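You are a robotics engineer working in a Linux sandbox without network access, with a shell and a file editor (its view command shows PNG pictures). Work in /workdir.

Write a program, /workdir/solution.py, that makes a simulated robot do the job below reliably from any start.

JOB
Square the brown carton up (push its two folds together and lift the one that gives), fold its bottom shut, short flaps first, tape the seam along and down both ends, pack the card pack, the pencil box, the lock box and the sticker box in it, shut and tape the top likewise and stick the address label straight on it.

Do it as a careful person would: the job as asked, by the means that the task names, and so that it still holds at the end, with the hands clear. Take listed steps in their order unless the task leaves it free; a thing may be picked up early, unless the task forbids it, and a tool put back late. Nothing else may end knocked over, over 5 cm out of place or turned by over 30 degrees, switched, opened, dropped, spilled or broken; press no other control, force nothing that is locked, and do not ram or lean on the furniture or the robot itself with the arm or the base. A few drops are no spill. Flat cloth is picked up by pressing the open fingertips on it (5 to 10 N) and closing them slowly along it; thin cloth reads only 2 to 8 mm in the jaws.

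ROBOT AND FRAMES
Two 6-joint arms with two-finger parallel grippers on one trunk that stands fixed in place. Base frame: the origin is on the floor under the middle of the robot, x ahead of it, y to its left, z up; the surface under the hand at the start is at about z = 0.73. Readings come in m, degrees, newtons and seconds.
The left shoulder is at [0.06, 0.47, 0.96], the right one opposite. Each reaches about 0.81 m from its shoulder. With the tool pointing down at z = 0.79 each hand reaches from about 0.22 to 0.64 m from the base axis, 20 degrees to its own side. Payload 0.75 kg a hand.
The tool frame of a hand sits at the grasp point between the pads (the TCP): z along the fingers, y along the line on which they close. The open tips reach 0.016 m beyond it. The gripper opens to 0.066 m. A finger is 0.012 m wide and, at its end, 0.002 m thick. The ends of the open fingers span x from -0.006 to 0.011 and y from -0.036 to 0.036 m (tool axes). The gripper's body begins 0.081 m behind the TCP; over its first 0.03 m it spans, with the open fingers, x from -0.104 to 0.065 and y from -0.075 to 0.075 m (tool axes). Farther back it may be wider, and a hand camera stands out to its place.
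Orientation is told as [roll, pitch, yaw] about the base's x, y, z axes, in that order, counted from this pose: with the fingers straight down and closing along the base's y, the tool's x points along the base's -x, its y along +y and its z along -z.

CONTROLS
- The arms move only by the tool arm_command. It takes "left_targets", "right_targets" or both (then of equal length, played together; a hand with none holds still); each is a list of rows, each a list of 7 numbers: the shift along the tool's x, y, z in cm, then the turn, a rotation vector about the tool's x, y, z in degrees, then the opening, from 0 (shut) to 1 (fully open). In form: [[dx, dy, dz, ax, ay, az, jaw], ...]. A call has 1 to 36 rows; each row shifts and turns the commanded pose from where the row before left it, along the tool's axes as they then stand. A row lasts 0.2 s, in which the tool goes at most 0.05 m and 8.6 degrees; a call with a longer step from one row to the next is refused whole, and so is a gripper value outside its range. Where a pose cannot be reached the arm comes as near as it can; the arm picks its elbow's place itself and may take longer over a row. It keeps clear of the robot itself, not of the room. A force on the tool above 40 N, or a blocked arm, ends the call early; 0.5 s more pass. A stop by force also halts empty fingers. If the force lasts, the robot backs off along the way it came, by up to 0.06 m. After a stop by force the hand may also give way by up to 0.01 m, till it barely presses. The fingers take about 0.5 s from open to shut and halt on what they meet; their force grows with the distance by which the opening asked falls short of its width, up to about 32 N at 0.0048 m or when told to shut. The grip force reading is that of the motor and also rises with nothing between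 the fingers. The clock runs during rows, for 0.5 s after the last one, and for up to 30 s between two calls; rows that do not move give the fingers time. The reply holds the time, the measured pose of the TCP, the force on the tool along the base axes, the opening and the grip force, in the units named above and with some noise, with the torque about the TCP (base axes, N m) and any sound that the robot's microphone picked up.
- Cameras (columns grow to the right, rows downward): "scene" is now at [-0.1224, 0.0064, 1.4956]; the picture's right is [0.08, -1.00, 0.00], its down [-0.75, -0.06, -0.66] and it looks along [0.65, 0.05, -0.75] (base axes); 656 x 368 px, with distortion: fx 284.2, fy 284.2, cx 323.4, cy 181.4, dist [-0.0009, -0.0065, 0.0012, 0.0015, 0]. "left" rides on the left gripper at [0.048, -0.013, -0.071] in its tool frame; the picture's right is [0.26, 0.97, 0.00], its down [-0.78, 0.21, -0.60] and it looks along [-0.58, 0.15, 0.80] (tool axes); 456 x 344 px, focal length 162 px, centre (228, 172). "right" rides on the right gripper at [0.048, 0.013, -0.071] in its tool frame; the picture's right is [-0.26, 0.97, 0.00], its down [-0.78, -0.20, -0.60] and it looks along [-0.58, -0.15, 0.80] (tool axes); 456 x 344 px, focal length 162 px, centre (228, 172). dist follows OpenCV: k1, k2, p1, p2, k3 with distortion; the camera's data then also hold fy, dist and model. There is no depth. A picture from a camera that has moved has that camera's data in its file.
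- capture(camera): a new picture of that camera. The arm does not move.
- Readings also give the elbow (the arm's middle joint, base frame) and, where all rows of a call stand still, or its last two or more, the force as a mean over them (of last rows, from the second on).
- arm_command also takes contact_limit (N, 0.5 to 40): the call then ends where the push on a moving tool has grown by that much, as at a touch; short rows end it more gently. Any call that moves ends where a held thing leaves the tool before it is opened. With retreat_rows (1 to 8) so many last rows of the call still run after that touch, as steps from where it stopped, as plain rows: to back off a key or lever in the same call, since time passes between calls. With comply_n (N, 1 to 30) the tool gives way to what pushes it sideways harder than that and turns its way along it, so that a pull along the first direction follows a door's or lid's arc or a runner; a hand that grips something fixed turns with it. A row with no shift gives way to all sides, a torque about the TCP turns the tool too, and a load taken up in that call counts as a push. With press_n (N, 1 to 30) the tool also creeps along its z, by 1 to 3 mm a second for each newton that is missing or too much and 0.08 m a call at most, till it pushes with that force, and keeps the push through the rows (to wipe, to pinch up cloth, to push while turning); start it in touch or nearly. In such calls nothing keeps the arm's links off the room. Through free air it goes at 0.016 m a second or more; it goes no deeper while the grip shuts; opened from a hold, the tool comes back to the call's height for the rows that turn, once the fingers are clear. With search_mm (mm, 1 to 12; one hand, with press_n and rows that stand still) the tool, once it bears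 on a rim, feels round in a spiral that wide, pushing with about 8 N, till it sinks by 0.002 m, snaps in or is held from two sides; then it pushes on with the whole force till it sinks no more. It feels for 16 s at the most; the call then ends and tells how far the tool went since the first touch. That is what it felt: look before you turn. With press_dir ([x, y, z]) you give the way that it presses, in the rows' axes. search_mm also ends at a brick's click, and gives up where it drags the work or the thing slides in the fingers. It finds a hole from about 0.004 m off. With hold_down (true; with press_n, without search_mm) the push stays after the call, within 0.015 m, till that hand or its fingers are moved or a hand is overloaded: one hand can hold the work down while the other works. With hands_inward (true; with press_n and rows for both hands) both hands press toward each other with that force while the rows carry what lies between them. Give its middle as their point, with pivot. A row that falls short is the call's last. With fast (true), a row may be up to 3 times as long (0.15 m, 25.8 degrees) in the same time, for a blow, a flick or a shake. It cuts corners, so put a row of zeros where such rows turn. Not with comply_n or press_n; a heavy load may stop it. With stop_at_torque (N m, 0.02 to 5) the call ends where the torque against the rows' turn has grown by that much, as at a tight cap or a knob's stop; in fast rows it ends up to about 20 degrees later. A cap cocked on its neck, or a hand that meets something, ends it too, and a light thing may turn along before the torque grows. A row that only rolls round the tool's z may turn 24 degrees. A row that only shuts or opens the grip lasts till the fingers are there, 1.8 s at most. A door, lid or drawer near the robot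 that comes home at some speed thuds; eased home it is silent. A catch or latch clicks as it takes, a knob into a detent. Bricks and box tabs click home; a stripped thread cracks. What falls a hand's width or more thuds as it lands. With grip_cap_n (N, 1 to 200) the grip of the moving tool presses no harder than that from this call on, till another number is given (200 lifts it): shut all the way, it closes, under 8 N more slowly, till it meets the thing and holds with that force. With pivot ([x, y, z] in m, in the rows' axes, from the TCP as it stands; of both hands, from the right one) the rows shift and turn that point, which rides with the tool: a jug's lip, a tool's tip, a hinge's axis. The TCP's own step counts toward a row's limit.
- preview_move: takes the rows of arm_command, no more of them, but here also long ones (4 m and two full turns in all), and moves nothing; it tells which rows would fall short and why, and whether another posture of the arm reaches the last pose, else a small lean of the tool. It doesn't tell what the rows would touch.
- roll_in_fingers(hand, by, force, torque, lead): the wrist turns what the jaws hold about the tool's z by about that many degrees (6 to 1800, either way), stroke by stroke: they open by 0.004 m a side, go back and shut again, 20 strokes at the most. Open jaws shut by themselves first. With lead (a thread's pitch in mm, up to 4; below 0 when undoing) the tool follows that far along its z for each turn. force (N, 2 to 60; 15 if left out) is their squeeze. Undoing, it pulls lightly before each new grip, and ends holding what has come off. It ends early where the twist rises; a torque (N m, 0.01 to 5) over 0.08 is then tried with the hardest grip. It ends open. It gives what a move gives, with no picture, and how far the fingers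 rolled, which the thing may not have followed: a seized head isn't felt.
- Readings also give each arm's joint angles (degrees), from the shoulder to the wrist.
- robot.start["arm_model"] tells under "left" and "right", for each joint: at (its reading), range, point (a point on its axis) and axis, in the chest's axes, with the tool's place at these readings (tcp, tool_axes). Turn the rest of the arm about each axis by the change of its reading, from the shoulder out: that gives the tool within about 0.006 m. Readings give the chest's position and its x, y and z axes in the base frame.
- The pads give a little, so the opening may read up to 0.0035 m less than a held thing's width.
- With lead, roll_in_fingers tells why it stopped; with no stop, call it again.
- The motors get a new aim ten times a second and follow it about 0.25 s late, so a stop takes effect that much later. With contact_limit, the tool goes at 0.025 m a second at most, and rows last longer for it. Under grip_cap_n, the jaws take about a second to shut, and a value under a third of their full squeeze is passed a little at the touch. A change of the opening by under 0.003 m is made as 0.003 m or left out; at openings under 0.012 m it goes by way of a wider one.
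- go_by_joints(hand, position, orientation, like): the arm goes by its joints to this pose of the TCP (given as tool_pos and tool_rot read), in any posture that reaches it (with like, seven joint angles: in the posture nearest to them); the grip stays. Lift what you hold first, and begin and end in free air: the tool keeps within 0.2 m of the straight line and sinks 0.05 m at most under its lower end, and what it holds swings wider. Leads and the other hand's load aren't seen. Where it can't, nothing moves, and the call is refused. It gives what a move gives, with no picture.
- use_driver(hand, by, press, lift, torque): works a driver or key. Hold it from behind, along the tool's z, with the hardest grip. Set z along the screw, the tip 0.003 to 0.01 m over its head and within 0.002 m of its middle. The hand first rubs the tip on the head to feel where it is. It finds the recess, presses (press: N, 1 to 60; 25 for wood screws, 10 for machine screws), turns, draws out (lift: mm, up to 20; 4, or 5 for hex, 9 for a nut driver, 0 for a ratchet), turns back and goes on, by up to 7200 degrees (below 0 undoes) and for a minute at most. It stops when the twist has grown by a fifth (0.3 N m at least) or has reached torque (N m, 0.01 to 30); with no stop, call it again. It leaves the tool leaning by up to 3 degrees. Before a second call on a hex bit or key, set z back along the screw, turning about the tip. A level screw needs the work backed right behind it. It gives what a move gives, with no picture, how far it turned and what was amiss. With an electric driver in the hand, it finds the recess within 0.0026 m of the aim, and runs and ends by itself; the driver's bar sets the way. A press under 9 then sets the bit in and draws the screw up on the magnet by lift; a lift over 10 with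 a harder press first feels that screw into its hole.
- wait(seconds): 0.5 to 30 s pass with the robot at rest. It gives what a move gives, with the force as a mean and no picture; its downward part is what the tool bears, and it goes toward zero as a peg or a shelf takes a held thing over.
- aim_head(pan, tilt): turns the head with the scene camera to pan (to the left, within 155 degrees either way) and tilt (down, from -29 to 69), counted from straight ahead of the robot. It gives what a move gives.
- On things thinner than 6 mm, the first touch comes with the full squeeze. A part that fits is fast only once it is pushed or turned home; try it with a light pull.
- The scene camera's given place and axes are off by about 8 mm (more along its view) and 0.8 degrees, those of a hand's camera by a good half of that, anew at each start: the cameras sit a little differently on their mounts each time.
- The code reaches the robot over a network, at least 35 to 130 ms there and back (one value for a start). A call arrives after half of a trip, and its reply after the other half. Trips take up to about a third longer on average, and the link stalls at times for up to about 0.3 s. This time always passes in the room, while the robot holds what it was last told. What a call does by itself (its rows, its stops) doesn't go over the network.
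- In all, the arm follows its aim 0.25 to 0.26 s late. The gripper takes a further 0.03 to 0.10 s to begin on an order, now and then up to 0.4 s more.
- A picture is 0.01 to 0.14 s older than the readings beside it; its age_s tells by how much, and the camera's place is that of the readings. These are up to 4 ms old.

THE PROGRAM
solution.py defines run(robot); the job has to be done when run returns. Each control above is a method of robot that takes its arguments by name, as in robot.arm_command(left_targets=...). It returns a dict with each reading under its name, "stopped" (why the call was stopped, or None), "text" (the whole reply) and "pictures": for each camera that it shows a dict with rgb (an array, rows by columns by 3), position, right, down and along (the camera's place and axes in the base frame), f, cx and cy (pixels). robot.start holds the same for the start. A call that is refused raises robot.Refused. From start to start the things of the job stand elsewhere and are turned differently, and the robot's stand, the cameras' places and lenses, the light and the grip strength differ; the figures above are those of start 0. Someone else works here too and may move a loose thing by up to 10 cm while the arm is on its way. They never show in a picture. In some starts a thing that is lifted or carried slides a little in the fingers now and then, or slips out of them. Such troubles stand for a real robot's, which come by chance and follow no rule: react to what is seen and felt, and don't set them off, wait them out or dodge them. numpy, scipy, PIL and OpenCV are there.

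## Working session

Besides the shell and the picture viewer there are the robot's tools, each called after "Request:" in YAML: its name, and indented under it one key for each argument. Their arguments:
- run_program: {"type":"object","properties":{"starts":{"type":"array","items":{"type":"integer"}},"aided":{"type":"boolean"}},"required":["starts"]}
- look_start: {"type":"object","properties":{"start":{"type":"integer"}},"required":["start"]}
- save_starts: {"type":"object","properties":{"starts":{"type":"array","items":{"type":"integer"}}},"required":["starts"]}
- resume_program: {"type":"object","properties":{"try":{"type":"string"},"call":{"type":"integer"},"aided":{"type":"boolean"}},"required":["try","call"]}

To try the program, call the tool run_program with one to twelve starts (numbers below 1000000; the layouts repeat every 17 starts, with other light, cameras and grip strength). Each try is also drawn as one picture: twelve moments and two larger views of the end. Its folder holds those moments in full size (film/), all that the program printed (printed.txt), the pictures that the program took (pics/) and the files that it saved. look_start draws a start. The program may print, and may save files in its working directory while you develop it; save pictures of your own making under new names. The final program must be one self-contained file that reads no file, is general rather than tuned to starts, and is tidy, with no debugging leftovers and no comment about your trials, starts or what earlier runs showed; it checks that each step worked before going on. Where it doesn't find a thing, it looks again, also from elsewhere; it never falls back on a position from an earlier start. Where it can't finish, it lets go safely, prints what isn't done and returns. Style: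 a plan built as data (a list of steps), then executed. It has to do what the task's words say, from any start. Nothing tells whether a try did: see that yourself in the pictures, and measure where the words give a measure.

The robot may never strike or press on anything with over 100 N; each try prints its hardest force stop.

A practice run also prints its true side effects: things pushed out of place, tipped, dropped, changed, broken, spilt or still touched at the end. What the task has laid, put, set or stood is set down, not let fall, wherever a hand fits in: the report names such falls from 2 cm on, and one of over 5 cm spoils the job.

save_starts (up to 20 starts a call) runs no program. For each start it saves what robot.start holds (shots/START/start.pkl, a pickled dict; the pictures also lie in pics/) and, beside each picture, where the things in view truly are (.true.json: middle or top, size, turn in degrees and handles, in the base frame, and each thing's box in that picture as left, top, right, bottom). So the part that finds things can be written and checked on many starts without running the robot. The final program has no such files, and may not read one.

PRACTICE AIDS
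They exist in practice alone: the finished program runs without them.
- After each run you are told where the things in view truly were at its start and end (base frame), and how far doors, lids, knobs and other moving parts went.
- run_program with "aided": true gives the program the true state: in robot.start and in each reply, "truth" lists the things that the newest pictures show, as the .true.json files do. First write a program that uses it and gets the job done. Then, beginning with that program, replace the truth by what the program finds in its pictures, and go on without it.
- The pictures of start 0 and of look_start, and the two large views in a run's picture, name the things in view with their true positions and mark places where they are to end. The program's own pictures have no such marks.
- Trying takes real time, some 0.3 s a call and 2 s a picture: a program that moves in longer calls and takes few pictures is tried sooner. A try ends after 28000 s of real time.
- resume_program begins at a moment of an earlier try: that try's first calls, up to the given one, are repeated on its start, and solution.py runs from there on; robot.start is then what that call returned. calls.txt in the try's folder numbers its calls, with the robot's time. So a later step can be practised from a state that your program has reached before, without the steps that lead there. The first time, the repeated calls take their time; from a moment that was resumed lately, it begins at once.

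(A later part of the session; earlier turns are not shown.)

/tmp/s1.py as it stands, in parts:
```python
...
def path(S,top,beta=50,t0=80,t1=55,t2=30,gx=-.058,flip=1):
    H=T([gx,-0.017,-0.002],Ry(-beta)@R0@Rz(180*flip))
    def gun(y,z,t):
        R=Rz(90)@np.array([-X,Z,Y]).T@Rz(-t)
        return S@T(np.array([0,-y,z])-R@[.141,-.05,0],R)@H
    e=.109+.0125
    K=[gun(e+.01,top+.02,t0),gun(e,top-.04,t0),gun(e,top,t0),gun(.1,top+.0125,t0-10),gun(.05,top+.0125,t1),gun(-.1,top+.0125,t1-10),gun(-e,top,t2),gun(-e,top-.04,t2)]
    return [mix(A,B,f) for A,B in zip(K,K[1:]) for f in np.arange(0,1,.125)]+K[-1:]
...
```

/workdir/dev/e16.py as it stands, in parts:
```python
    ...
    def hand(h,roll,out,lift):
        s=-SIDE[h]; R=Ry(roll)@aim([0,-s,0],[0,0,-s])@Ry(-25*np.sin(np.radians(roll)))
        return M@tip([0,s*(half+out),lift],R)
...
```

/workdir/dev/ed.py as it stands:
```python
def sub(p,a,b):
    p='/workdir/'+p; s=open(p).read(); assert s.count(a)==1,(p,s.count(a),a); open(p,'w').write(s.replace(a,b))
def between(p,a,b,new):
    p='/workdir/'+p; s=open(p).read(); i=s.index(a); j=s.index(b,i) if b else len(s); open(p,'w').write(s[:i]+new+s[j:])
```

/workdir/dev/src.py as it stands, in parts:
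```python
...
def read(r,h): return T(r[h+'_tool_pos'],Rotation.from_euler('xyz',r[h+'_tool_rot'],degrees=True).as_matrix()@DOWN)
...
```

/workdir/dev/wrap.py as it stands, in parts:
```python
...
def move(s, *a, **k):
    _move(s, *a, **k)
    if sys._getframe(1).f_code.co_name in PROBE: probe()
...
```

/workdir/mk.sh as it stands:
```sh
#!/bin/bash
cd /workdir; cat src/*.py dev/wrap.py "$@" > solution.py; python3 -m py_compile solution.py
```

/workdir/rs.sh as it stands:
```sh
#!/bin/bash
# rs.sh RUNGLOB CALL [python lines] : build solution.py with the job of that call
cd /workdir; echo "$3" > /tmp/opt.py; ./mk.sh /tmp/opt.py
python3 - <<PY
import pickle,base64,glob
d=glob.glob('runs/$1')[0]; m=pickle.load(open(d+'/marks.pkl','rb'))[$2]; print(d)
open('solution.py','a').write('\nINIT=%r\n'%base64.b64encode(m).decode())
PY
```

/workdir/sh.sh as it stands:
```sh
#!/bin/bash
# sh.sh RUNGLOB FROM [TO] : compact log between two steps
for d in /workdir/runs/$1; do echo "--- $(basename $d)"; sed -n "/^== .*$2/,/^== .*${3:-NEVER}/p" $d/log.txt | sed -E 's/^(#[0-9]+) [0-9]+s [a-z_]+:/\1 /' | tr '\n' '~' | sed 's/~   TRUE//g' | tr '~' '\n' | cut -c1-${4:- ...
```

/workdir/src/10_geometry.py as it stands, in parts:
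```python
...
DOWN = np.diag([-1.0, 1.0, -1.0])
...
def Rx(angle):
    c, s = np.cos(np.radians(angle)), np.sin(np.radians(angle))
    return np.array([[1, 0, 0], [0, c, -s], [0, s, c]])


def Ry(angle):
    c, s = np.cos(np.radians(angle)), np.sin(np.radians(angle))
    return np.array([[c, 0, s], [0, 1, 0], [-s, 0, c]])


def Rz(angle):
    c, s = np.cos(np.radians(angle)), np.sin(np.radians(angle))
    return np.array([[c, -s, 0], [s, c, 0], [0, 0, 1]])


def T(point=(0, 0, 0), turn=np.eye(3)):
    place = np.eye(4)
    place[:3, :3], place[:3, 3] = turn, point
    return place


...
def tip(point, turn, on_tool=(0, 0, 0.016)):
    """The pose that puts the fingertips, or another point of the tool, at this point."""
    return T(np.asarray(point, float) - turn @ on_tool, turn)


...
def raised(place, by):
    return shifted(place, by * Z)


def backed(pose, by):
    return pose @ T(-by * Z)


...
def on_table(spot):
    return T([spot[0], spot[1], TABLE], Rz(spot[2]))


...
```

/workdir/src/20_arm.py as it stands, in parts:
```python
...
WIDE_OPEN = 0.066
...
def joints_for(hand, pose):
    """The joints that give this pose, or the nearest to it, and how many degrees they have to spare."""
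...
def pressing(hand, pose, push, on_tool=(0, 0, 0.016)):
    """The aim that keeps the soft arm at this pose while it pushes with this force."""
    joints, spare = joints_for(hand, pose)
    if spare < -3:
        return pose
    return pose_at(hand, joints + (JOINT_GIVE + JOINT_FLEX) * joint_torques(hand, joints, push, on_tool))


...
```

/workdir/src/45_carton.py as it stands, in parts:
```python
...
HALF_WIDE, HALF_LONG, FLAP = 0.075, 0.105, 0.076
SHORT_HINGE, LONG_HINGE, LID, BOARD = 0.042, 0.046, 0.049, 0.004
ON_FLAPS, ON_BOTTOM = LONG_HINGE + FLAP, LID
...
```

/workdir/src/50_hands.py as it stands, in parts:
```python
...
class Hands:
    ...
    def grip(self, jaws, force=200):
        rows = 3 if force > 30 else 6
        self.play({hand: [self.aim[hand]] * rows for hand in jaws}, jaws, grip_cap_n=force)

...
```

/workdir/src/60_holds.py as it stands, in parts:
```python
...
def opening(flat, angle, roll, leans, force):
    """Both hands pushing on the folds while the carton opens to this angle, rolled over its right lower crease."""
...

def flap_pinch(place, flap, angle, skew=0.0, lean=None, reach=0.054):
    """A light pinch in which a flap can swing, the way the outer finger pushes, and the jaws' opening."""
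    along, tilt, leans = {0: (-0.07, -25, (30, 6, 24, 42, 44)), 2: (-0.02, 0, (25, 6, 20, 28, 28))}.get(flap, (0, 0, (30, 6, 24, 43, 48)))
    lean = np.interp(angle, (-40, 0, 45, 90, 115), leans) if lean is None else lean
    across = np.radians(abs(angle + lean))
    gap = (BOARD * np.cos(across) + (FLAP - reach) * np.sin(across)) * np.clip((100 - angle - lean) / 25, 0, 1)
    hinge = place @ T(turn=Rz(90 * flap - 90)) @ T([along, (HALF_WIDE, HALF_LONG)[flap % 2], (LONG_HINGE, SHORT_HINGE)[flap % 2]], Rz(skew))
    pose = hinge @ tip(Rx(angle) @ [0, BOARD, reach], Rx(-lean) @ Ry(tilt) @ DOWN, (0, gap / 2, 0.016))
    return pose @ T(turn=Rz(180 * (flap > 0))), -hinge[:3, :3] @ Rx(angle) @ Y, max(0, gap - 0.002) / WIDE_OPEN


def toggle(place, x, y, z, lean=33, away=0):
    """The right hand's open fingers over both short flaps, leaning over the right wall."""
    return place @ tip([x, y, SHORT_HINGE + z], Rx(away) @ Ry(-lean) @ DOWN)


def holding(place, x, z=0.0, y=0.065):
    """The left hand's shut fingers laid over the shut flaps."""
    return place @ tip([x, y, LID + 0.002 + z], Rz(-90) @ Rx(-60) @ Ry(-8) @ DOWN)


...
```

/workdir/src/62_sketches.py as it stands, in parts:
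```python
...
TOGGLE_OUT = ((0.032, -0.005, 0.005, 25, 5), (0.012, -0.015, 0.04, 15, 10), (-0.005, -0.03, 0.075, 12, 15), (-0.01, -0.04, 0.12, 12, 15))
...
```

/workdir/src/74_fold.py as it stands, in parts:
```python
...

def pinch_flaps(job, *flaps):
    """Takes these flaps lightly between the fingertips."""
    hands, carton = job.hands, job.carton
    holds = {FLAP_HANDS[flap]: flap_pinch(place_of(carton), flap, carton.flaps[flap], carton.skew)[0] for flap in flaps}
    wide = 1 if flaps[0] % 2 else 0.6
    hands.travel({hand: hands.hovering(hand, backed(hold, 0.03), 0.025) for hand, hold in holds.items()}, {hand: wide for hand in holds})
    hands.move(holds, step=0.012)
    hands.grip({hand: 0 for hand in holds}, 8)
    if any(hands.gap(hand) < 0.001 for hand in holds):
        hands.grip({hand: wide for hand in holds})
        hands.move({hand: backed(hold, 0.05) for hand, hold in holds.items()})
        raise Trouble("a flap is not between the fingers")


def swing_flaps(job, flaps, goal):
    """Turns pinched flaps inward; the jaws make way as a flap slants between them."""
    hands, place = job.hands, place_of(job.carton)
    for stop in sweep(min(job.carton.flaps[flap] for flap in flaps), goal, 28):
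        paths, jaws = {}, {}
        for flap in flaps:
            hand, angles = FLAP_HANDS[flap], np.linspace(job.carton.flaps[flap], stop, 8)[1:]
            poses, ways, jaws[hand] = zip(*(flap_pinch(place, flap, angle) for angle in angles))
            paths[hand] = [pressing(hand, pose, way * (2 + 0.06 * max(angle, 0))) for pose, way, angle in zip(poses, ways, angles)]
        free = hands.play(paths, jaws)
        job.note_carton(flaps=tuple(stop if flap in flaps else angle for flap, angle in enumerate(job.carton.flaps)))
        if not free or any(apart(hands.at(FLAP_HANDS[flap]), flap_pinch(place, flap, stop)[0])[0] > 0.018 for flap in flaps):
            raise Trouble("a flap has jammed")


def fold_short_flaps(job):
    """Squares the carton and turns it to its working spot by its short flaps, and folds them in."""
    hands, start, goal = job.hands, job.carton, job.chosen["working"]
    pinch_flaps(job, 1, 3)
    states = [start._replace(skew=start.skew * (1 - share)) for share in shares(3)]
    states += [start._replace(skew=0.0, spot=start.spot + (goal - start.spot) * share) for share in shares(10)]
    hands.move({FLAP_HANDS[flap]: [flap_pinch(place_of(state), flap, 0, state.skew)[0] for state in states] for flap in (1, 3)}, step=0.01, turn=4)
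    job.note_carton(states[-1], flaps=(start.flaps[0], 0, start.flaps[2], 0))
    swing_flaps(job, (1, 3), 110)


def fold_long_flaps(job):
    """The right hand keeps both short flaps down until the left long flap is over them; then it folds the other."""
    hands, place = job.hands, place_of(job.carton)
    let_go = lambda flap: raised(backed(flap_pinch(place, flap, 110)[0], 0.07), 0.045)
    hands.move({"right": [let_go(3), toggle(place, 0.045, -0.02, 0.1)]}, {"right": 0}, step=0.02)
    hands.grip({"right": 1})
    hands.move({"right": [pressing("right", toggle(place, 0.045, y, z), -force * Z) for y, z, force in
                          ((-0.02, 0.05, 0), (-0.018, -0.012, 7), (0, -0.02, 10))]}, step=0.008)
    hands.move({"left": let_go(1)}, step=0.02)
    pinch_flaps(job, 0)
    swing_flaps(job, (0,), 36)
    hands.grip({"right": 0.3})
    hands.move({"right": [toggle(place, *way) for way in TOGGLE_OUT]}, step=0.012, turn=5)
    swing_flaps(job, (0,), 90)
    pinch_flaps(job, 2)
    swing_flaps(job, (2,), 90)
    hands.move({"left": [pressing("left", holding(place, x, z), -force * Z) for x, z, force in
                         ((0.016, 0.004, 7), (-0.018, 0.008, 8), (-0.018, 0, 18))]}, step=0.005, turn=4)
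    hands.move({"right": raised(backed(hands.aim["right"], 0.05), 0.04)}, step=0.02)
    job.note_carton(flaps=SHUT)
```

```bash
cd /workdir; python3 - <<'E'
exec(open('/workdir/dev/ed.py').read())
between('src/60_holds.py','def flap_pinch','def toggle','''def flap_pinch(place, flap, angle, skew=0.0, slack=0.0, reach=0.054):
    """The outer fingertip on a flap, whose end clears the inner finger by the slack; also the way it pushes, and the jaws' opening."""
    along, tilt, leans = {0: (-0.07, -25, (30, 6, 24, 42, 44)), 2: (-0.02, 0, (25, 6, 20, 28, 28))}.get(flap, (0, 0, (30, 6, 24, 43, 48)))
    lean = np.interp(angle, (-40, 0, 45, 90, 115), leans)
    across = np.radians(min(abs(angle + lean), 90))
    gap = BOARD * np.cos(across) + (FLAP - reach) * np.sin(across) + slack
    hinge = place @ T(turn=Rz(90 * flap - 90)) @ T([along, (HALF_WIDE, HALF_LONG)[flap % 2], (LONG_HINGE, SHORT_HINGE)[flap % 2]], Rz(skew))
    pose = hinge @ tip(Rx(angle) @ [0, BOARD, reach], Rx(-lean) @ Ry(tilt) @ DOWN, (0, gap / 2, 0.016))
    return pose @ T(turn=Rz(180 * (flap > 0))), -hinge[:3, :3] @ Rx(angle) @ Y, gap / WIDE_OPEN


''')
sub('src/74_fold.py','zip(*(flap_pinch(place, flap, angle) for angle in angles))','zip(*(flap_pinch(place, flap, angle, slack=SLACK[flap]) for angle in angles))')
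sub('src/74_fold.py','flap_pinch(place, flap, stop)[0])[0] > 0.018','flap_pinch(place, flap, stop, slack=SLACK[flap])[0])[0] > 0.025')
sub('src/74_fold.py','def pinch_flaps','SLACK = (0.008, 0.016, 0.012, 0.016)\n\n\ndef pinch_flaps')
E
cat dev/ed.py; sed -n 1,12p src/74_fold.py; grep -n "def toggle" -B3 src/60_holds.py
./rs.sh 078_start14 115 "PROBE={'swing_flaps','fold_short_flaps','fold_long_flaps'}; once('square','stand','fold')"
```

```text
def sub(p,a,b):
    p='/workdir/'+p; s=open(p).read(); assert s.count(a)==1,(p,s.count(a),a); open(p,'w').write(s.replace(a,b))
def between(p,a,b,new):
    p='/workdir/'+p; s=open(p).read(); i=s.index(a); j=s.index(b,i) if b else len(s); open(p,'w').write(s[:i]+new+s[j:])
# ---------------------------------------------------------------- folding the flaps

SLACK = (0.008, 0.016, 0.012, 0.016)


def pinch_flaps(job, *flaps):
    """Takes these flaps lightly between the fingertips."""
    hands, carton = job.hands, job.carton
    holds = {FLAP_HANDS[flap]: flap_pinch(place_of(carton), flap, carton.flaps[flap], carton.skew)[0] for flap in flaps}
    wide = 1 if flaps[0] % 2 else 0.6
    hands.travel({hand: hands.hovering(hand, backed(hold, 0.03), 0.025) for hand, hold in holds.items()}, {hand: wide for hand in holds})
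    hands.move(holds, step=0.012)
40-    return pose @ T(turn=Rz(180 * (flap > 0))), -hinge[:3, :3] @ Rx(angle) @ Y, gap / WIDE_OPEN
41-
42-
43:def toggle(place, x, y, z, lean=33, away=0):
runs/078_start14
```

Request:
resume_program:
  try: "078_start14"
  call: 115
  aided: true

```text
start 14: the program ran to its end; ended at 213 s after 15 calls; force stops 0; side effects: parcel left bottom is still touched; parcel right bottom is still touched; picture: runs/080_start14/film.png
truly, at the start (base frame, m): card pack middle [0.382, 0.125, 0.742], turned -87.0 degrees; brown carton inside top [0.447, -0.075, 0.808], turned -90.0 degrees; pencil box middle [0.55, 0.074, 0.739], turned -6.0 degrees; lock box middle [0.482, 0.229, 0.746], turned 33.0 degrees; sticker box middle [0.477, 0.318, 0.744], turned -27.0 degrees; address label middle [0.63, 0.16, 0.806], turned -90.0 degrees; brown carton front bottom flap middle [0.403, -0.075, 0.732], turned to 0.0 degrees (shut 90.0, open 0.0); brown carton left bottom flap middle [0.407, -0.045, 0.738], turned to 0.0 degrees (shut 90.0, open 0.0); brown carton back bottom flap middle [0.403, -0.225, 0.741], turned to 0.0 degrees (shut 90.0, open 0.0); brown carton left wall middle [0.487, -0.045, 0.738], turned to 2.0 degrees (shut 90.0, open 0.0); brown carton back wall middle [0.487, -0.225, 0.741], turned to 178.0 degrees (shut 90.0, open 0.0); brown carton left top flap middle [0.567, -0.045, 0.738], turned to 0.0 degrees (shut 90.0, open 0.0); brown carton front top flap middle [0.571, -0.075, 0.732], turned to 0.0 degrees (shut 90.0, open 0.0); brown carton back top flap middle [0.571, -0.225, 0.741], turned to 0.0 degrees (shut 90.0, open 0.0)
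truly, at the end (base frame, m): brown carton middle [0.351, -0.158, 0.851], turned -36.0 degrees; card pack middle [0.388, 0.396, 0.742], turned -179.0 degrees; brown carton inside top [0.396, -0.097, 0.891], turned -36.0 degrees; pencil box middle [0.546, 0.396, 0.739], turned -179.0 degrees; lock box middle [0.482, 0.229, 0.746], turned 33.0 degrees; sticker box middle [0.477, 0.318, 0.744], turned -27.0 degrees; address label middle [0.63, 0.16, 0.806], turned -90.0 degrees; brown carton right bottom flap middle [0.455, -0.139, 0.88], turned to 110.4 degrees (shut 90.0, open 0.0); brown carton left bottom flap middle [0.34, -0.056, 0.88], turned to 109.9 degrees (shut 90.0, open 0.0); brown carton right wall middle [0.484, -0.161, 0.851], turned to 88.6 degrees (shut 90.0, open 0.0); brown carton left wall middle [0.312, -0.034, 0.851], turned to 88.6 degrees (shut 90.0, open 0.0); brown carton front bottom flap middle [0.351, -0.158, 0.935], turned to 0.1 degrees (shut 90.0, open 0.0); brown carton back bottom flap middle [0.445, -0.036, 0.935], turned to -1.7 degrees (shut 90.0, open 0.0); brown carton back wall middle [0.445, -0.037, 0.851], turned to 91.4 degrees (shut 90.0, open 0.0); brown carton right top flap middle [0.483, -0.161, 0.772], turned to 0.9 degrees (shut 90.0, open 0.0); brown carton left top flap middle [0.311, -0.034, 0.772], turned to -0.6 degrees (shut 90.0, open 0.0)
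truly, parts that move: brown carton front bottom flap turns from 90 (shut) to 0 (open) degrees: 0 at the start, 0 to 0.1 on the way, 0.1 at the end; brown carton left bottom flap turns from 90 (shut) to 0 (open) degrees: 0 at the start, -2.8 to 109.9 on the way, 109.9 at the end; brown carton back bottom flap turns from 90 (shut) to 0 (open) degrees: 0 at the start, -1.7 to 0 on the way, -1.7 at the end; brown carton left wall turns from 90 (shut) to 0 (open) degrees: 2 at the start, 2 to 90.1 on the way, 88.6 at the end; brown carton back wall turns from 90 (shut) to 0 (open) degrees: 178 at the start, 89.9 to 178 on the way, 91.4 at the end; brown carton left top flap turns from 90 (shut) to 0 (open) degrees: 0 at the start, -0.6 to 0 on the way, -0.6 at the end; brown carton front top flap turns from 90 (shut) to 0 (open) degrees: 0 at the start, 0 to 1.4 on the way, 1.4 at the end; brown carton back top flap turns from 90 (shut) to 0 (open) degrees: 0 at the start, 0 to 1.4 on the way, 1.4 at the end
```

```bash
cd /workdir; ./sh.sh '080*' "short flaps"
```

```text
--- 080_start14
== 115 [6] fold the bottom's short flaps
#116 travel l 373,-19,1019 e -4,-1,1 F -6,9,-3 g 65.8 | r 418,-238,1019 e 1,1,0 F -4,-2,-1 g 65.6 | 
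#117 move l 376,-23,964 e -2,1,-0 F -4,6,-2 g 65.8 | r 418,-237,963 e 0,-1,-1 F -1,1,2 g 65.6 | 
#118 grip l 376,-24,958 e -2,0,-6 F 4,-4,2 g 4.0 | r 416,-238,961 e -1,-2,-4 F 0,-1,2 g 3.3 | 
#119 move l 310,-39,963 e -2,-0,-1 F -4,10,-2 g 3.3 | r 489,-163,964 e 1,-1,-0 F -8,-6,-3 g 3.3 |   BBF=-2 LBF=-3 LW=90 RBF=-3 at 400,-96,855 yaw 55
#121 swing_flaps l 340,-58,961 e -7,-2,-0 F 0,-4,3 g 34.5 | r 462,-144,963 e 11,-11,2 F 4,-2,4 g 33.9 |   BBF=-2 LBF=27 LW=88 RBF=20 at 398,-96,851 yaw 55
#123 swing_flaps l 355,-70,943 e -5,-5,2 F 3,-8,4 g 37.4 | r 444,-131,947 e 7,-6,3 F 1,-1,5 g 36.7 |   BBF=-2 LBF=61 LW=88 RBF=57 at 398,-97,851 yaw 55
#125 swing_flaps l 356,-72,912 e -3,-4,3 F 2,-7,3 g 37.2 | r 439,-131,918 e 2,-2,3 F -1,-2,4 g 36.5 |   BBF=-2 LBF=100 LW=89 RBF=94 at 397,-98,851 yaw 54
#127 swing_flaps l 355,-70,903 e 6,-5,26 F 1,-0,13 g 36.3 | r 444,-133,905 e -3,9,19 F -9,-2,14 g 36.7 |   BBF=-2 LBF=110 LW=89 RBF=110 at 398,-98,851 yaw 54  BBF=-2 LBF=110 L
   OWN at 400,-100,55 skew 0 flaps -2,110,1,110
== 129 [7] fold the bottom's long flaps
Trouble the right arm cannot reach [ 0.489 -0.162  0.991] that way  BBF=-2 LBF=110 LW=89 RBF=110 at 398,-98,851 yaw 54
real 53
```

```bash
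cd /workdir; cat dev/src.py | head -40; cat > /tmp/a.py <<'E'
import sys; sys.path.insert(0,'/workdir/dev')
from src import *
np.set_printoptions(precision=0,suppress=True,linewidth=200)
for spot in ([.4,-.1,55],[.37,-.13,45],[.38,-.085,60]):
  for h in (ON_FLAPS,ON_BOTTOM):
    place=raised(on_table(spot),h); print(spot,h)
    def j(n,hand,p): a,s=joints_for(hand,p); print('  ',n,hand[0],a,round(s),end=';')
    j('f3 0','right',flap_pinch(place,3,0)[0]); j('110','right',flap_pinch(place,3,110,slack=.016)[0]); j('go','right',raised(backed(flap_pinch(place,3,110)[0],.07),.045)); print()
    j('tog up','right',toggle(place,.045,-.02,.1)); j('tog','right',toggle(place,.045,0,-.02)); j('out','right',toggle(place,*TOGGLE_OUT[-1])); j('f2','right',flap_pinch(place,2,0)[0]);print()
    j('f1 0','left',flap_pinch(place,1,0)[0]); j('110','left',flap_pinch(place,1,110,slack=.016)[0]); j('f0','left',flap_pinch(place,0,0)[0]); j('f0 90','left',flap_pinch(place,0,90)[0]); j('hold','left',holding(place,-.018)); print()
E
python3 /tmp/a.py
```

```text
import glob as _g
for _f in sorted(_g.glob('/workdir/src/*.py')): exec(compile(open(_f).read(),_f,'exec'))
import pickle,json,glob,os,sys,time
np.set_printoptions(precision=3,suppress=True,linewidth=190)
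def read(r,h): return T(r[h+'_tool_pos'],Rotation.from_euler('xyz',r[h+'_tool_rot'],degrees=True).as_matrix()@DOWN)
from PIL import Image
def load(run):
    """list of (call, camera, picture, reply)"""
    d=glob.glob('/workdir/runs/'+run)[0]; out=[]; last={}; J={}
    for f in sorted(glob.glob(d+'/pics/*.json')): J[f]=json.load(open(f))
    used=set()
    for i,(n,k,r) in enumerate(x for x in pickle.load(open(d+"/log.pkl","rb")) if x[0]!='joints'):
        last=r={**last,**r}
        for c,p in r['pictures'].items():
            f=[x for x,j in J.items() if x not in used and x.endswith(c+'.json') and np.allclose(j['position'],p['position'],atol=1e-4) and abs(j.get('age_s',0)-p.get('age_s',0))<1e-4]
            if f: used.add(f[0]); out.append((i,c,dict(p,rgb=np.array(Image.open(f[0].replace('.json','.png')).convert('RGB'))),r))
    return out
def draw(view,shape,place=None,s=2,crop=None,mask=False):
    im=view.rgb.copy()
    if mask: im[view.free<.5]=(im[view.free<.5]*.5+[0,0,90]).astype(np.uint8)
    im=cv2.resize(im,None,fx=s,fy=s,interpolation=cv2.INTER_CUBIC); P=Pieces(view,shape,place)
    if len(P.edge):
        P.nearest_edges()
        for e,f,t,h in zip(P.ends,P.found,P.trust,P.hidden[:,4]):
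            a,b=((e+.5)*s-.5)*16; a,b=a*.75+b*.25,a*.25+b*.75
            cv2.line(im,tuple(a.astype(int)),tuple(b.astype(int)),(0,120,255) if h else (0,255,0) if t>.4 and abs(f)<1.5 else (255,0,0),1,cv2.LINE_AA,4)
    if crop: im=im[int(crop[1]*s):int(crop[3]*s),int(crop[0]*s):int(crop[2]*s)]
    return im
def sheet(ims,cols,name='a'):
    h=max(i.shape[0] for i in ims); w=max(i.shape[1] for i in ims); ims=[np.pad(i,((0,h-i.shape[0]),(0,w-i.shape[1]),(0,0))) for i in ims]; ims+=[ims[0]*0]*(-len(ims)%cols)
    Image.fromarray(np.vstack([np.hstack(ims[i:i+cols]) for i in range(0,len(ims),cols)])).save(f'/workdir/v/{name}.png')
SURVEYS={int(d.split('start')[1])%17:os.path.basename(d) for d in sorted(glob.glob('/workdir/runs/071_*'))+sorted(glob.glob('/workdir/runs/07[23]_*'))}
def truth_of(L):
    tr={}
    for i,c,p,r in L:
        for t in r.get('truth',[]): tr[t['name']]=t
    return tr
def true_spots(tr):
    o={n:np.array([*tr[n]['centre'][:2],tr[n]['yaw']]) for n in ITEMS}
    c=tr['brown carton inside']; o['flat']=np.array([*(np.array(c['top'])+Rz(c['yaw']+90)@[.04,0,0])[:2],c['yaw']+90])
[0.4, -0.1, 55] 0.122
   f3 0 r [ 34.  39.  50.   6.  93. -21.] 18;   110 r [ 27.  51.  51.  41. 101. -28.] 19;   go r [ 22.  63.  11.  48. 124. -11.] -8;
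   tog up r [ 44.  16.  85.   9.  47. -16.] 41;   tog r [ 46.  24.  98.  11.  26. -17.] 20;   out r [ 35.  23.  66.  18.  85. -19.] 39;   f2 r [43. 11. 93.  1. 70. 77.] 56;
   f1 0 l [ 65.  44.  41.  -3.  90. -60.] 10;   110 l [ 69.  35.  81. -50.  32. -21.] 26;   f0 l [57. 26. 76. -5. 54. 25.] 44;   f0 90 l [ 51.  29.  89.  55.  35. -13.] 29;   hold l [ 47.  43.  72.  69.  61. -18.] 27;
[0.4, -0.1, 55] 0.049
   f3 0 r [ 34.  41.  61.   6.  81. -22.] 29;   110 r [ 27.  57.  54.  40.  94. -34.] 13;   go r [ 22.  62.  28.  42. 114. -23.] 1;
   tog up r [ 44.  20.  93.  11.  35. -19.] 29;   tog r [ 46.  32. 101.  18.  16. -25.] 10;   out r [ 35.  24.  78.  19.  72. -23.] 46;   f2 r [ 43.  16. 101.   2.  57.  77.] 51;
   f1 0 l [ 65.  44.  54.  -3.  77. -60.] 23;   110 l [ 69.  42.  83. -64.  27.  -5.] 21;   f0 l [57. 30. 83. -6. 42. 26.] 36;   f0 90 l [ 51.  36.  92.  69.  30. -30.] 24;   hold l [ 47.  51.  72.  73.  58. -28.] 19;
[0.37, -0.13, 45] 0.122
   f3 0 r [ 32.  24.  75.   6.  82. -14.] 44;   110 r [ 24.  35.  80.  43.  87. -33.] 35;   go r [ 18.  34.  65.  42. 103. -25.] 23;
   tog up r [45.  7. 97. -0. 42.  0.] 36;   tog r [ 48.  17. 109.  -5.  21.   7.] 15;   out r [ 35.  10.  85.  17.  76. -12.] 50;   f2 r [ 45.   3. 105.  -0.  67.  90.] 53;
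   f1 0 l [ 67.  46.  37.  -2.  91. -68.] 7;   110 l [ 70.  35.  81. -43.  26. -32.] 20;   f0 l [58. 29. 70. -0. 55. 14.] 41;   f0 90 l [ 52.  33.  82.  53.  43. -16.] 37;   hold l [ 49.  49.  60.  65.  69. -16.] 21;
[0.37, -0.13, 45] 0.049
   f3 0 r [ 32.  28.  84.   6.  70. -15.] 42;   110 r [ 24.  43.  83.  44.  80. -39.] 27;   go r [ 18.  38.  72.  41.  94. -33.] 32;
   tog up r [ 45.  12. 106.  -0.  29.   0.] 23;   tog r [ 48.  26. 112. -10.  10.  13.] 4;   out r [ 35.  13.  95.  19.  63. -16.] 57;   f2 r [ 45.   9. 112.  -0.  53.  90.] 46;
   f1 0 l [ 67.  46.  51.  -2.  77. -68.] 20;   110 l [ 70.  42.  83. -61.  20. -13.] 14;   f0 l [58. 33. 78. -0. 44. 14.] 37;   f0 90 l [ 52.  40.  84.  63.  38. -29.] 30;   hold l [ 49.  57.  61.  68.  66. -24.] 13;
[0.38, -0.085, 60] 0.122
   f3 0 r [ 37.  40.  48.   6.  94. -23.] 17;   110 r [ 30.  52.  49.  41. 103. -29.] 17;   go r [ 26.  63.  11.  48. 126. -12.] -12;
   tog up r [ 46.  16.  85.  10.  47. -19.] 41;   tog r [ 49.  23.  98.  14.  27. -22.] 21;   out r [ 38.  23.  66.  18.  86. -21.] 38;   f2 r [45. 11. 93.  2. 70. 75.] 56;
   f1 0 l [ 67.  38.  51.  -4.  86. -53.] 19;   110 l [ 72.  33.  84. -54.  37. -11.] 31;   f0 l [60. 21. 83. -9. 52. 35.] 46;   f0 90 l [ 54.  24.  98.  57.  27. -11.] 21;   hold l [ 48.  37.  84.  74.  53. -23.] 33;
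[0.38, -0.085, 60] 0.049
   f3 0 r [ 37.  41.  60.   6.  82. -24.] 29;   110 r [ 30.  58.  52.  40.  96. -35.] 12;   go r [ 26.  70.  11.  45. 121. -18.] -2;
   tog up r [ 46.  20.  94.  13.  35. -23.] 29;   tog r [ 49.  32. 101.  23.  16. -31.] 10;   out r [ 38.  25.  77.  19.  73. -25.] 45;   f2 r [ 45.  16. 101.   2.  57.  74.] 51;
   f1 0 l [ 67.  40.  61.  -4.  74. -52.] 30;   110 l [ 72.  41.  87. -66.  32.   4.] 26;   f0 l [ 60.  25.  90. -11.  40.  38.] 34;   f0 90 l [ 54.  32. 100.  79.  23. -35.] 17;   hold l [ 48.  45.  85.  81.  51. -34.] 25;
```

```bash
cd /workdir; python3 - <<'E'
exec(open('/workdir/dev/ed.py').read())
sub('src/74_fold.py','let_go = lambda flap: raised(backed(flap_pinch(place, flap, 110)[0], 0.07), 0.045)','let_go = lambda flap: [raised(flap_pinch(place, flap, angle, slack=SLACK[flap])[0], up) for angle, up in ((70, 0.015), (40, 0.05))]')
sub('src/74_fold.py','''    hands.move({"right": [let_go(3), toggle(place, 0.045, -0.02, 0.1)]}, {"right": 0}, step=0.02)
    hands.grip({"right": 1})
''','''    hands.move({"right": [*let_go(3), toggle(place, 0.045, -0.02, 0.1)]}, step=0.02)
    hands.grip({"right": 1})
''')
sub('src/74_fold.py','way * (2 + 0.06 * max(angle, 0))','way * (2 + 0.02 * max(angle, 0))')
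sub('src/74_fold.py','swing_flaps(job, (1, 3), 110)','swing_flaps(job, (1, 3), 106)')
E
./rs.sh 078_start14 115 "PROBE={'swing_flaps','fold_short_flaps','fold_long_flaps'}; once('square','stand','fold')"
```

```text
runs/078_start14
```

Request:
resume_program:
  try: "078_start14"
  call: 115
  aided: true

```text
start 14: the program ran to its end; ended at 223 s after 21 calls; force stops 0; side effects: parcel left bottom is still touched; parcel right bottom is still touched; picture: runs/081_start14/film.png
truly, at the start (base frame, m): card pack middle [0.382, 0.125, 0.742], turned -87.0 degrees; brown carton inside top [0.447, -0.075, 0.808], turned -90.0 degrees; pencil box middle [0.55, 0.074, 0.739], turned -6.0 degrees; lock box middle [0.482, 0.229, 0.746], turned 33.0 degrees; sticker box middle [0.477, 0.318, 0.744], turned -27.0 degrees; address label middle [0.63, 0.16, 0.806], turned -90.0 degrees; brown carton front bottom flap middle [0.403, -0.075, 0.732], turned to 0.0 degrees (shut 90.0, open 0.0); brown carton left bottom flap middle [0.407, -0.045, 0.738], turned to 0.0 degrees (shut 90.0, open 0.0); brown carton back bottom flap middle [0.403, -0.225, 0.741], turned to 0.0 degrees (shut 90.0, open 0.0); brown carton left wall middle [0.487, -0.045, 0.738], turned to 2.0 degrees (shut 90.0, open 0.0); brown carton back wall middle [0.487, -0.225, 0.741], turned to 178.0 degrees (shut 90.0, open 0.0); brown carton left top flap middle [0.567, -0.045, 0.738], turned to 0.0 degrees (shut 90.0, open 0.0); brown carton front top flap middle [0.571, -0.075, 0.732], turned to 0.0 degrees (shut 90.0, open 0.0); brown carton back top flap middle [0.571, -0.225, 0.741], turned to 0.0 degrees (shut 90.0, open 0.0)
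truly, at the end (base frame, m): brown carton middle [0.339, -0.157, 0.851], turned -38.0 degrees; card pack middle [0.388, 0.396, 0.742], turned -179.0 degrees; brown carton inside top [0.386, -0.097, 0.891], turned -38.0 degrees; pencil box middle [0.546, 0.396, 0.739], turned -179.0 degrees; lock box middle [0.482, 0.229, 0.746], turned 33.0 degrees; sticker box middle [0.477, 0.318, 0.744], turned -27.0 degrees; address label middle [0.63, 0.16, 0.806], turned -90.0 degrees; brown carton left bottom flap middle [0.332, -0.057, 0.881], turned to 108.0 degrees (shut 90.0, open 0.0); brown carton back wall middle [0.438, -0.04, 0.851], turned to 92.7 degrees (shut 90.0, open 0.0); brown carton right bottom flap middle [0.449, -0.143, 0.872], turned to 123.2 degrees (shut 90.0, open 0.0); brown carton back bottom flap middle [0.44, -0.038, 0.935], turned to -4.4 degrees (shut 90.0, open 0.0); brown carton left wall middle [0.304, -0.033, 0.851], turned to 87.3 degrees (shut 90.0, open 0.0); brown carton front bottom flap middle [0.339, -0.158, 0.935], turned to -1.5 degrees (shut 90.0, open 0.0); brown carton right wall middle [0.474, -0.164, 0.851], turned to 87.3 degrees (shut 90.0, open 0.0); brown carton back top flap middle [0.439, -0.04, 0.768], turned to -0.8 degrees (shut 90.0, open 0.0); brown carton left top flap middle [0.304, -0.033, 0.772], turned to -0.6 degrees (shut 90.0, open 0.0)
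truly, parts that move: brown carton front bottom flap turns from 90 (shut) to 0 (open) degrees: 0 at the start, -2.5 to 0.1 on the way, -1.5 at the end; brown carton left bottom flap turns from 90 (shut) to 0 (open) degrees: 0 at the start, -4.3 to 111.8 on the way, 108 at the end; brown carton back bottom flap turns from 90 (shut) to 0 (open) degrees: 0 at the start, -4.4 to 0 on the way, -4.4 at the end; brown carton left wall turns from 90 (shut) to 0 (open) degrees: 2 at the start, 2 to 90 on the way, 87.3 at the end; brown carton back wall turns from 90 (shut) to 0 (open) degrees: 178 at the start, 90 to 178 on the way, 92.7 at the end; brown carton left top flap turns from 90 (shut) to 0 (open) degrees: 0 at the start, -0.6 to 0 on the way, -0.6 at the end; brown carton front top flap turns from 90 (shut) to 0 (open) degrees: 0 at the start, 0 to 2.6 on the way, 2.6 at the end; brown carton back top flap turns from 90 (shut) to 0 (open) degrees: 0 at the start, -0.8 to 1.4 on the way, -0.8 at the end
```

```bash
cd /workdir; ./sh.sh '081*' "short flaps" | tail -n +6
```

```text
#119 move l 309,-39,963 e -3,-1,-1 F -5,9,-3 g 3.1 | r 489,-163,965 e 1,-2,0 F -8,-6,-2 g 3.3 |   BBF=-2 LBF=-4 LW=90 RBF=-3 at 400,-98,856 yaw 55
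#121 swing_flaps l 338,-59,962 e -6,-2,-0 F 3,-10,5 g 34.8 | r 465,-147,964 e 11,-11,2 F 5,-1,4 g 34.3 |   BBF=-2 LBF=23 LW=85 RBF=17 at 400,-98,851 yaw 55
#123 swing_flaps l 352,-71,949 e -6,-5,3 F 2,-6,6 g 38.1 | r 449,-135,952 e 8,-7,4 F 3,0,4 g 37.6 |   BBF=-2 FBF=-2 LBF=52 LW=85 RBF=49 at 400,-99,851 yaw 55
#125 swing_flaps l 356,-74,931 e -4,-4,9 F 1,-4,7 g 37.6 | r 442,-132,929 e 5,-4,4 F -1,-2,5 g 37.0 |   BBF=-4 FBF=-2 LBF=78 LW=87 RBF=80 at 400,-100,851 yaw 55
#127 swing_flaps l 355,-73,903 e -0,-5,9 F 1,-4,7 g 37.0 | r 446,-135,905 e 3,-0,6 F -7,-4,5 g 36.7 |   BBF=-4 FBF=-2 LBF=110 LW=87 RBF=111 at 400,-100,851 yaw 54  BBF=-4 FBF=
   OWN at 400,-100,55 skew 0 flaps -2,106,1,106
== 129 [7] fold the bottom's long flaps
#130 move r 437,-80,1004 e 0,1,-3 F 6,4,0 g 37.2 |   BBF=-4 FBF=-2 FTF=3 LBF=110 LW=87 RBF=56 at 402,-100,897 yaw 56
#132 grip r 438,-81,1005 e 1,1,-3 F 6,5,1 g 66.0 | 
#133 move r 437,-82,891 e 23,-4,27 F 7,-2,19 g 65.3 |   BBF=-4 FBF=-2 LBF=112 LW=87 RBF=117 at 398,-100,852 yaw 55
   SHORT left hand ou row 3 (row 3: the arm would meet the other arm; short by 0.012 m and 3.0 degrees)
Trouble the left arm fell short of its aim  BBF=-4 FBF=-2 LBF=108 LW=87 RBF=123 at 389,-98,851 yaw 52
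real 71
```

```bash
cd /workdir; python3 - <<'E'
exec(open('/workdir/dev/ed.py').read())
between('src/74_fold.py','    let_go = lambda','    hands.grip({"right": 1})','''    near, way, _ = flap_pinch(place, 1, 104, slack=-0.022)
    leaving = [raised(flap_pinch(place, 3, angle, slack=SLACK[3])[0], up) for angle, up in ((70, 0.015), (40, 0.05))]
    hands.move({"left": pressing("left", near, 4 * way), "right": [*leaving, toggle(place, 0.045, -0.02, 0.1)]}, {"left": 0}, step=0.02)
''')
sub('src/74_fold.py','hands.move({"left": let_go(1)}, step=0.02)','hands.move({"left": raised(backed(near, 0.07), 0.045)}, step=0.02)')
E
./rs.sh 081_start14 129 "PROBE={'swing_flaps','fold_short_flaps','fold_long_flaps'}; once('square','stand','fold')"; cat runs/081_start14/calls.txt | tail -12 | cut -c1-100
```

```text
runs/081_start14
125 210.9 s arm_command
126 210.9 s capture
127 212.9 s arm_command
128 213.0 s capture
129 213.0 s capture
130 216.0 s arm_command
131 216.1 s capture
132 217.5 s arm_command
133 222.1 s arm_command
134 222.2 s capture
135 223.4 s arm_command
136 223.4 s capture
```

Request:
resume_program:
  try: "081_start14"
  call: 129
  aided: true

```text
start 14: the program ran to its end; ended at 260 s after 27 calls; force stops 0; side effects: parcel back is still touched; parcel back bottom is still touched; picture: runs/082_start14/film.png
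truly, at the start (base frame, m): card pack middle [0.382, 0.125, 0.742], turned -87.0 degrees; brown carton inside top [0.447, -0.075, 0.808], turned -90.0 degrees; pencil box middle [0.55, 0.074, 0.739], turned -6.0 degrees; lock box middle [0.482, 0.229, 0.746], turned 33.0 degrees; sticker box middle [0.477, 0.318, 0.744], turned -27.0 degrees; address label middle [0.63, 0.16, 0.806], turned -90.0 degrees; brown carton front bottom flap middle [0.403, -0.075, 0.732], turned to 0.0 degrees (shut 90.0, open 0.0); brown carton left bottom flap middle [0.407, -0.045, 0.738], turned to 0.0 degrees (shut 90.0, open 0.0); brown carton back bottom flap middle [0.403, -0.225, 0.741], turned to 0.0 degrees (shut 90.0, open 0.0); brown carton left wall middle [0.487, -0.045, 0.738], turned to 2.0 degrees (shut 90.0, open 0.0); brown carton back wall middle [0.487, -0.225, 0.741], turned to 178.0 degrees (shut 90.0, open 0.0); brown carton left top flap middle [0.567, -0.045, 0.738], turned to 0.0 degrees (shut 90.0, open 0.0); brown carton front top flap middle [0.571, -0.075, 0.732], turned to 0.0 degrees (shut 90.0, open 0.0); brown carton back top flap middle [0.571, -0.225, 0.741], turned to 0.0 degrees (shut 90.0, open 0.0)
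truly, at the end (base frame, m): brown carton middle [0.269, -0.189, 0.87], turned -51.0 degrees; card pack middle [0.388, 0.396, 0.742], turned -179.0 degrees; brown carton inside top [0.332, -0.138, 0.9], turned -51.0 degrees; pencil box middle [0.546, 0.396, 0.739], turned -179.0 degrees; lock box middle [0.482, 0.229, 0.746], turned 33.0 degrees; sticker box middle [0.477, 0.318, 0.744], turned -27.0 degrees; address label middle [0.63, 0.16, 0.806], turned -90.0 degrees; brown carton back bottom flap middle [0.404, -0.09, 0.933], turned to -8.1 degrees (shut 90.0, open 0.0); brown carton left bottom flap middle [0.29, -0.086, 0.916], turned to 68.2 degrees (shut 90.0, open 0.0); brown carton back wall middle [0.392, -0.1, 0.851], turned to 93.2 degrees (shut 90.0, open 0.0); brown carton right bottom flap middle [0.381, -0.194, 0.911], turned to 75.6 degrees (shut 90.0, open 0.0); brown carton left wall middle [0.264, -0.061, 0.86], turned to 86.8 degrees (shut 90.0, open 0.0); brown carton front bottom flap middle [0.276, -0.183, 0.953], turned to -1.3 degrees (shut 90.0, open 0.0); brown carton right wall middle [0.398, -0.227, 0.86], turned to 86.8 degrees (shut 90.0, open 0.0); brown carton back top flap middle [0.386, -0.105, 0.768], turned to -2.9 degrees (shut 90.0, open 0.0); brown carton left top flap middle [0.256, -0.067, 0.781], turned to -0.6 degrees (shut 90.0, open 0.0)
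truly, parts that move: brown carton front bottom flap turns from 90 (shut) to 0 (open) degrees: 0 at the start, -2.8 to 0.1 on the way, -1.3 at the end; brown carton left bottom flap turns from 90 (shut) to 0 (open) degrees: 0 at the start, -4.1 to 114.5 on the way, 68.2 at the end; brown carton back bottom flap turns from 90 (shut) to 0 (open) degrees: 0 at the start, -8.1 to 15.1 on the way, -8.1 at the end; brown carton left wall turns from 90 (shut) to 0 (open) degrees: 2 at the start, 2 to 88.6 on the way, 86.8 at the end; brown carton back wall turns from 90 (shut) to 0 (open) degrees: 178 at the start, 91.4 to 178 on the way, 93.2 at the end; brown carton left top flap turns from 90 (shut) to 0 (open) degrees: 0 at the start, -0.6 to 0 on the way, -0.6 at the end; brown carton front top flap turns from 90 (shut) to 0 (open) degrees: 0 at the start, 0 to 4.7 on the way, 4.7 at the end; brown carton back top flap turns from 90 (shut) to 0 (open) degrees: 0 at the start, -2.9 to 1.4 on the way, -2.9 at the end
```

```bash
cd /workdir; ./sh.sh '082*' "long flaps"
```

```text
--- 082_start14
== 129 [7] fold the bottom's long flaps
#130 move l 345,-64,892 e -0,-3,8 F 1,-2,4 g 0.0 | r 436,-81,1004 e -1,1,-4 F 5,6,1 g 37.2 |   BBF=-4 LBF=107 LW=87 RBF=58 at 400,-100,898 yaw 57
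#132 grip r 436,-81,1004 e -1,1,-3 F 5,5,-0 g 66.0 | 
#133 move r 420,-80,869 e 6,-2,5 F 1,-2,5 g 65.6 |   BBF=-4 LBF=112 LW=87 RBF=125 at 396,-98,851 yaw 55
#135 move l 306,-37,985 e -2,-2,-5 F 2,-7,-2 g 0.0 |   BBF=-4 LBF=112 LW=87 RBF=125 at 395,-98,851 yaw 55
#137 travel l 373,17,1018 e -2,-2,-1 F -4,7,-3 g 40.0 | 
#138 move l 377,6,967 e -5,-3,-0 F 0,-0,2 g 40.0 | 
#139 grip l 382,11,962 e -1,2,-5 F 0,1,4 g 3.1 | 
#140 swing_flaps l 369,-10,964 e 8,5,-2 F 3,1,5 g 24.2 |   BBF=10 LBF=114 LW=87 RBF=126 at 392,-102,851 yaw 57
#142 swing_flaps l 368,-18,961 e 16,10,2 F 0,6,7 g 28.4 |   BBF=15 BTF=-2 FTF=5 LBF=114 LW=87 RBF=126 at 390,-105,851 yaw 57
#144 grip r 414,-80,863 e 0,-2,-1 F 0,-3,4 g 19.1 | 
#145 move r 427,-135,1026 e -2,1,-3 F 1,1,-3 g 19.6 |   BBF=2 LBF=68 LW=88 RBF=82 at 392,-118,851 yaw 68
#147 swing_flaps l 346,-39,941 e 1,-2,2 F 0,-0,5 g 29.7 |   LBF=68 LW=87 RBF=78 at 378,-136,851 yaw 66
#149 swing_flaps l 353,-38,920 e 7,-1,8 F 1,1,7 g 30.4 |   BBF=-8 BTF=-3 LBF=68 LW=87 RBF=76 at 330,-145,860 yaw 39
#151 travel r 371,-177,1021 e 0,0,-2 F 6,5,2 g 39.6 | 
#152 move r 374,-175,968 e 2,-1,-1 F 2,-0,2 g 39.6 | 
#153 grip r 373,-175,966 e 0,-0,-2 F -0,-1,-1 g 0.0 | 
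#154 grip r 372,-175,966 e 0,-0,-2 F -1,-1,1 g 40.0 | 
#155 move r 368,-178,1016 e -1,1,-2 F 0,1,-3 g 40.0 | 
Trouble a flap is not between the fingers  BBF=-8 BTF=-3 LBF=68 LW=87 RBF=76 at 331,-144,860 yaw 39
real 86
```

```bash
cd /workdir; grep -ln "36" dev/e*.py; ls dev/e*.py | tr '\n' ' '
```

```text
dev/e17.py
dev/e20.py
dev/e24.py
dev/e26.py
dev/e35.py
dev/e41.py
dev/e42.py
dev/e5.py
dev/e1.py dev/e10.py dev/e11.py dev/e12.py dev/e13.py dev/e14.py dev/e15.py dev/e16.py dev/e17.py dev/e18.py dev/e19.py dev/e2.py dev/e20.py dev/e21.py dev/e22.py dev/e23.py dev/e24.py dev/e25.py dev/e26.py dev/e27.py dev/e28.py dev/e29.py dev/e3.py dev/e30.py dev/e31.py dev/e32.py dev/e33.py dev/e34.py dev/e35.py dev/e36.py dev/e37.py dev/e38.py dev/e39.py dev/e39b.py dev/e4.py dev/e40.py dev/e41.py dev/e42.py dev/e5.py dev/e6.py dev/e7.py dev/e8.py dev/e9.py dev/ed.py 
```

```bash
cd /workdir; cat dev/e42.py | cut -c1-260; for d in runs/06[0-9]* runs/070*; do grep -l "toggle\|tog" $d/printed.txt 2>/dev/null; done
```

```text
SURVEY = {
    "left": [[24, 35, 78, 44, 73, -144], [65, 3, 101, -18, 59, -38], [51, 0, 144, 159, 20, -13], [40, 46, 41, 23, 99, 10], [13, 30, 98, 66, 69, 91], [64, 1, 114, -19, 29, 163]],
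    "right": [[35, 44, 52, 12, 91, -117], [16, 25, 99, 45, 69, -59], [40, -3, 148, 131, 19, -16], [67, -2, 112, -30, 58, -57], [55, 6, 103, -6, 54, 58], [6, 30, 94, 53, 77, 104]]}
def body(robot):
    H=Hands(robot); H.room['all']=(on_table([.45,0,0]),(.56,1.4,.08)); H.room['leaflet']=(on_table([.7,-.2,0]),(.22,.6,.3))
    H.call('aim_head',pan=-6,tilt=50)
    for h in SIDE: H.anchor(h)
    H.rest(); H.view('scene')
    for k in range(6):
        H.travel({h:pose_at(h,SURVEY[h][k]) for h in SIDE}); H.view('left'); H.view('right')
    H.rest(); H.view('scene'); H.settle('left','right',within=.001)
    H.travel({'right':T([.36,-.45,.95],DOWN@Rz(180))}); H.view('right'); H.settle('right',within=.001)
    H.grip({'left':0,'right':0}); H.view('left'); H.view('right')
```

```bash
cd /workdir; cat dev/e41.py | cut -c1-260 | head -40; ls -d runs/06* runs/070*
```

```text
def body(b):
    rng=np.random.default_rng(1); c=flat_frame(b); mid=app(c,[0,-.075,0])
    def sample(h,q0):
        s=SIDE[h]
        for _ in range(20000):
            p=np.array([rng.uniform(.25,.55),(.1 if s<0 else -.17)-s*rng.uniform(0,.15),rng.uniform(.84,1.0)])
            tgt=(mid+[.42,.2,.73])/2+rng.normal(size=3)*[.03,.03,0] if s<0 else mid*.7+np.array([.42,.2,.73])*.3
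            a=unit(tgt-p); r=unit(np.cross(Z,a)); C=np.array([r,np.cross(a,r),a]).T
            Ct=np.array([unit([-.26*s,.97,0]),unit([-.78,-.2*s,-.6]),unit([-.58,-.15*s,.8])]).T; u,_,v=np.linalg.svd(Ct); Ct=u@v
            R=C@Rz(rng.uniform(0,360))@Rx(rng.uniform(-30,-10))@Ct.T; M=T(p,R); q,m=ik(h,p,R)
            if m<8 or q[4]<15 or q[3]*1<-60: continue
            P=[T(*fk(h,q0+(q-q0)*f)) for f in np.linspace(0,1,20)]
            if np.abs(q-q0).max()>150: continue
            if all(app(N,np.vstack([HULL,[0,0,.02]]))[:,2].min()>.815 and plate(N)>.01 and (app(N,np.vstack([HULL,[0,0,.02]]))[:,1]+.035).__mul__(-s).min()>.01 and N[0,3]<.58 for N in P[3:]): return M,q
        raise Exception('none')
    b.call('aim_head',pan=-8,tilt=52)
    b.play({'left':b.jpath('left',T([.35,.27,.98],R0)),'right':b.jpath('right',T([.35,-.3,.98],R0))}); b.pic('scene')
    for k in range(14):
        M={h:sample(h,b.q(h))[0] for h in SIDE}
        b.play({h:b.jpath(h,M[h]) for h in SIDE},check=False); b.pic('left'); b.pic('right')
        if k%4==0: b.pic('scene')
runs/060_start12
runs/061_start12
runs/062_start12
runs/063_start12
runs/064_start12
runs/065_start12
runs/066_start12
runs/067_start12
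runs/068_start12
runs/069_start12
runs/070_start12
```

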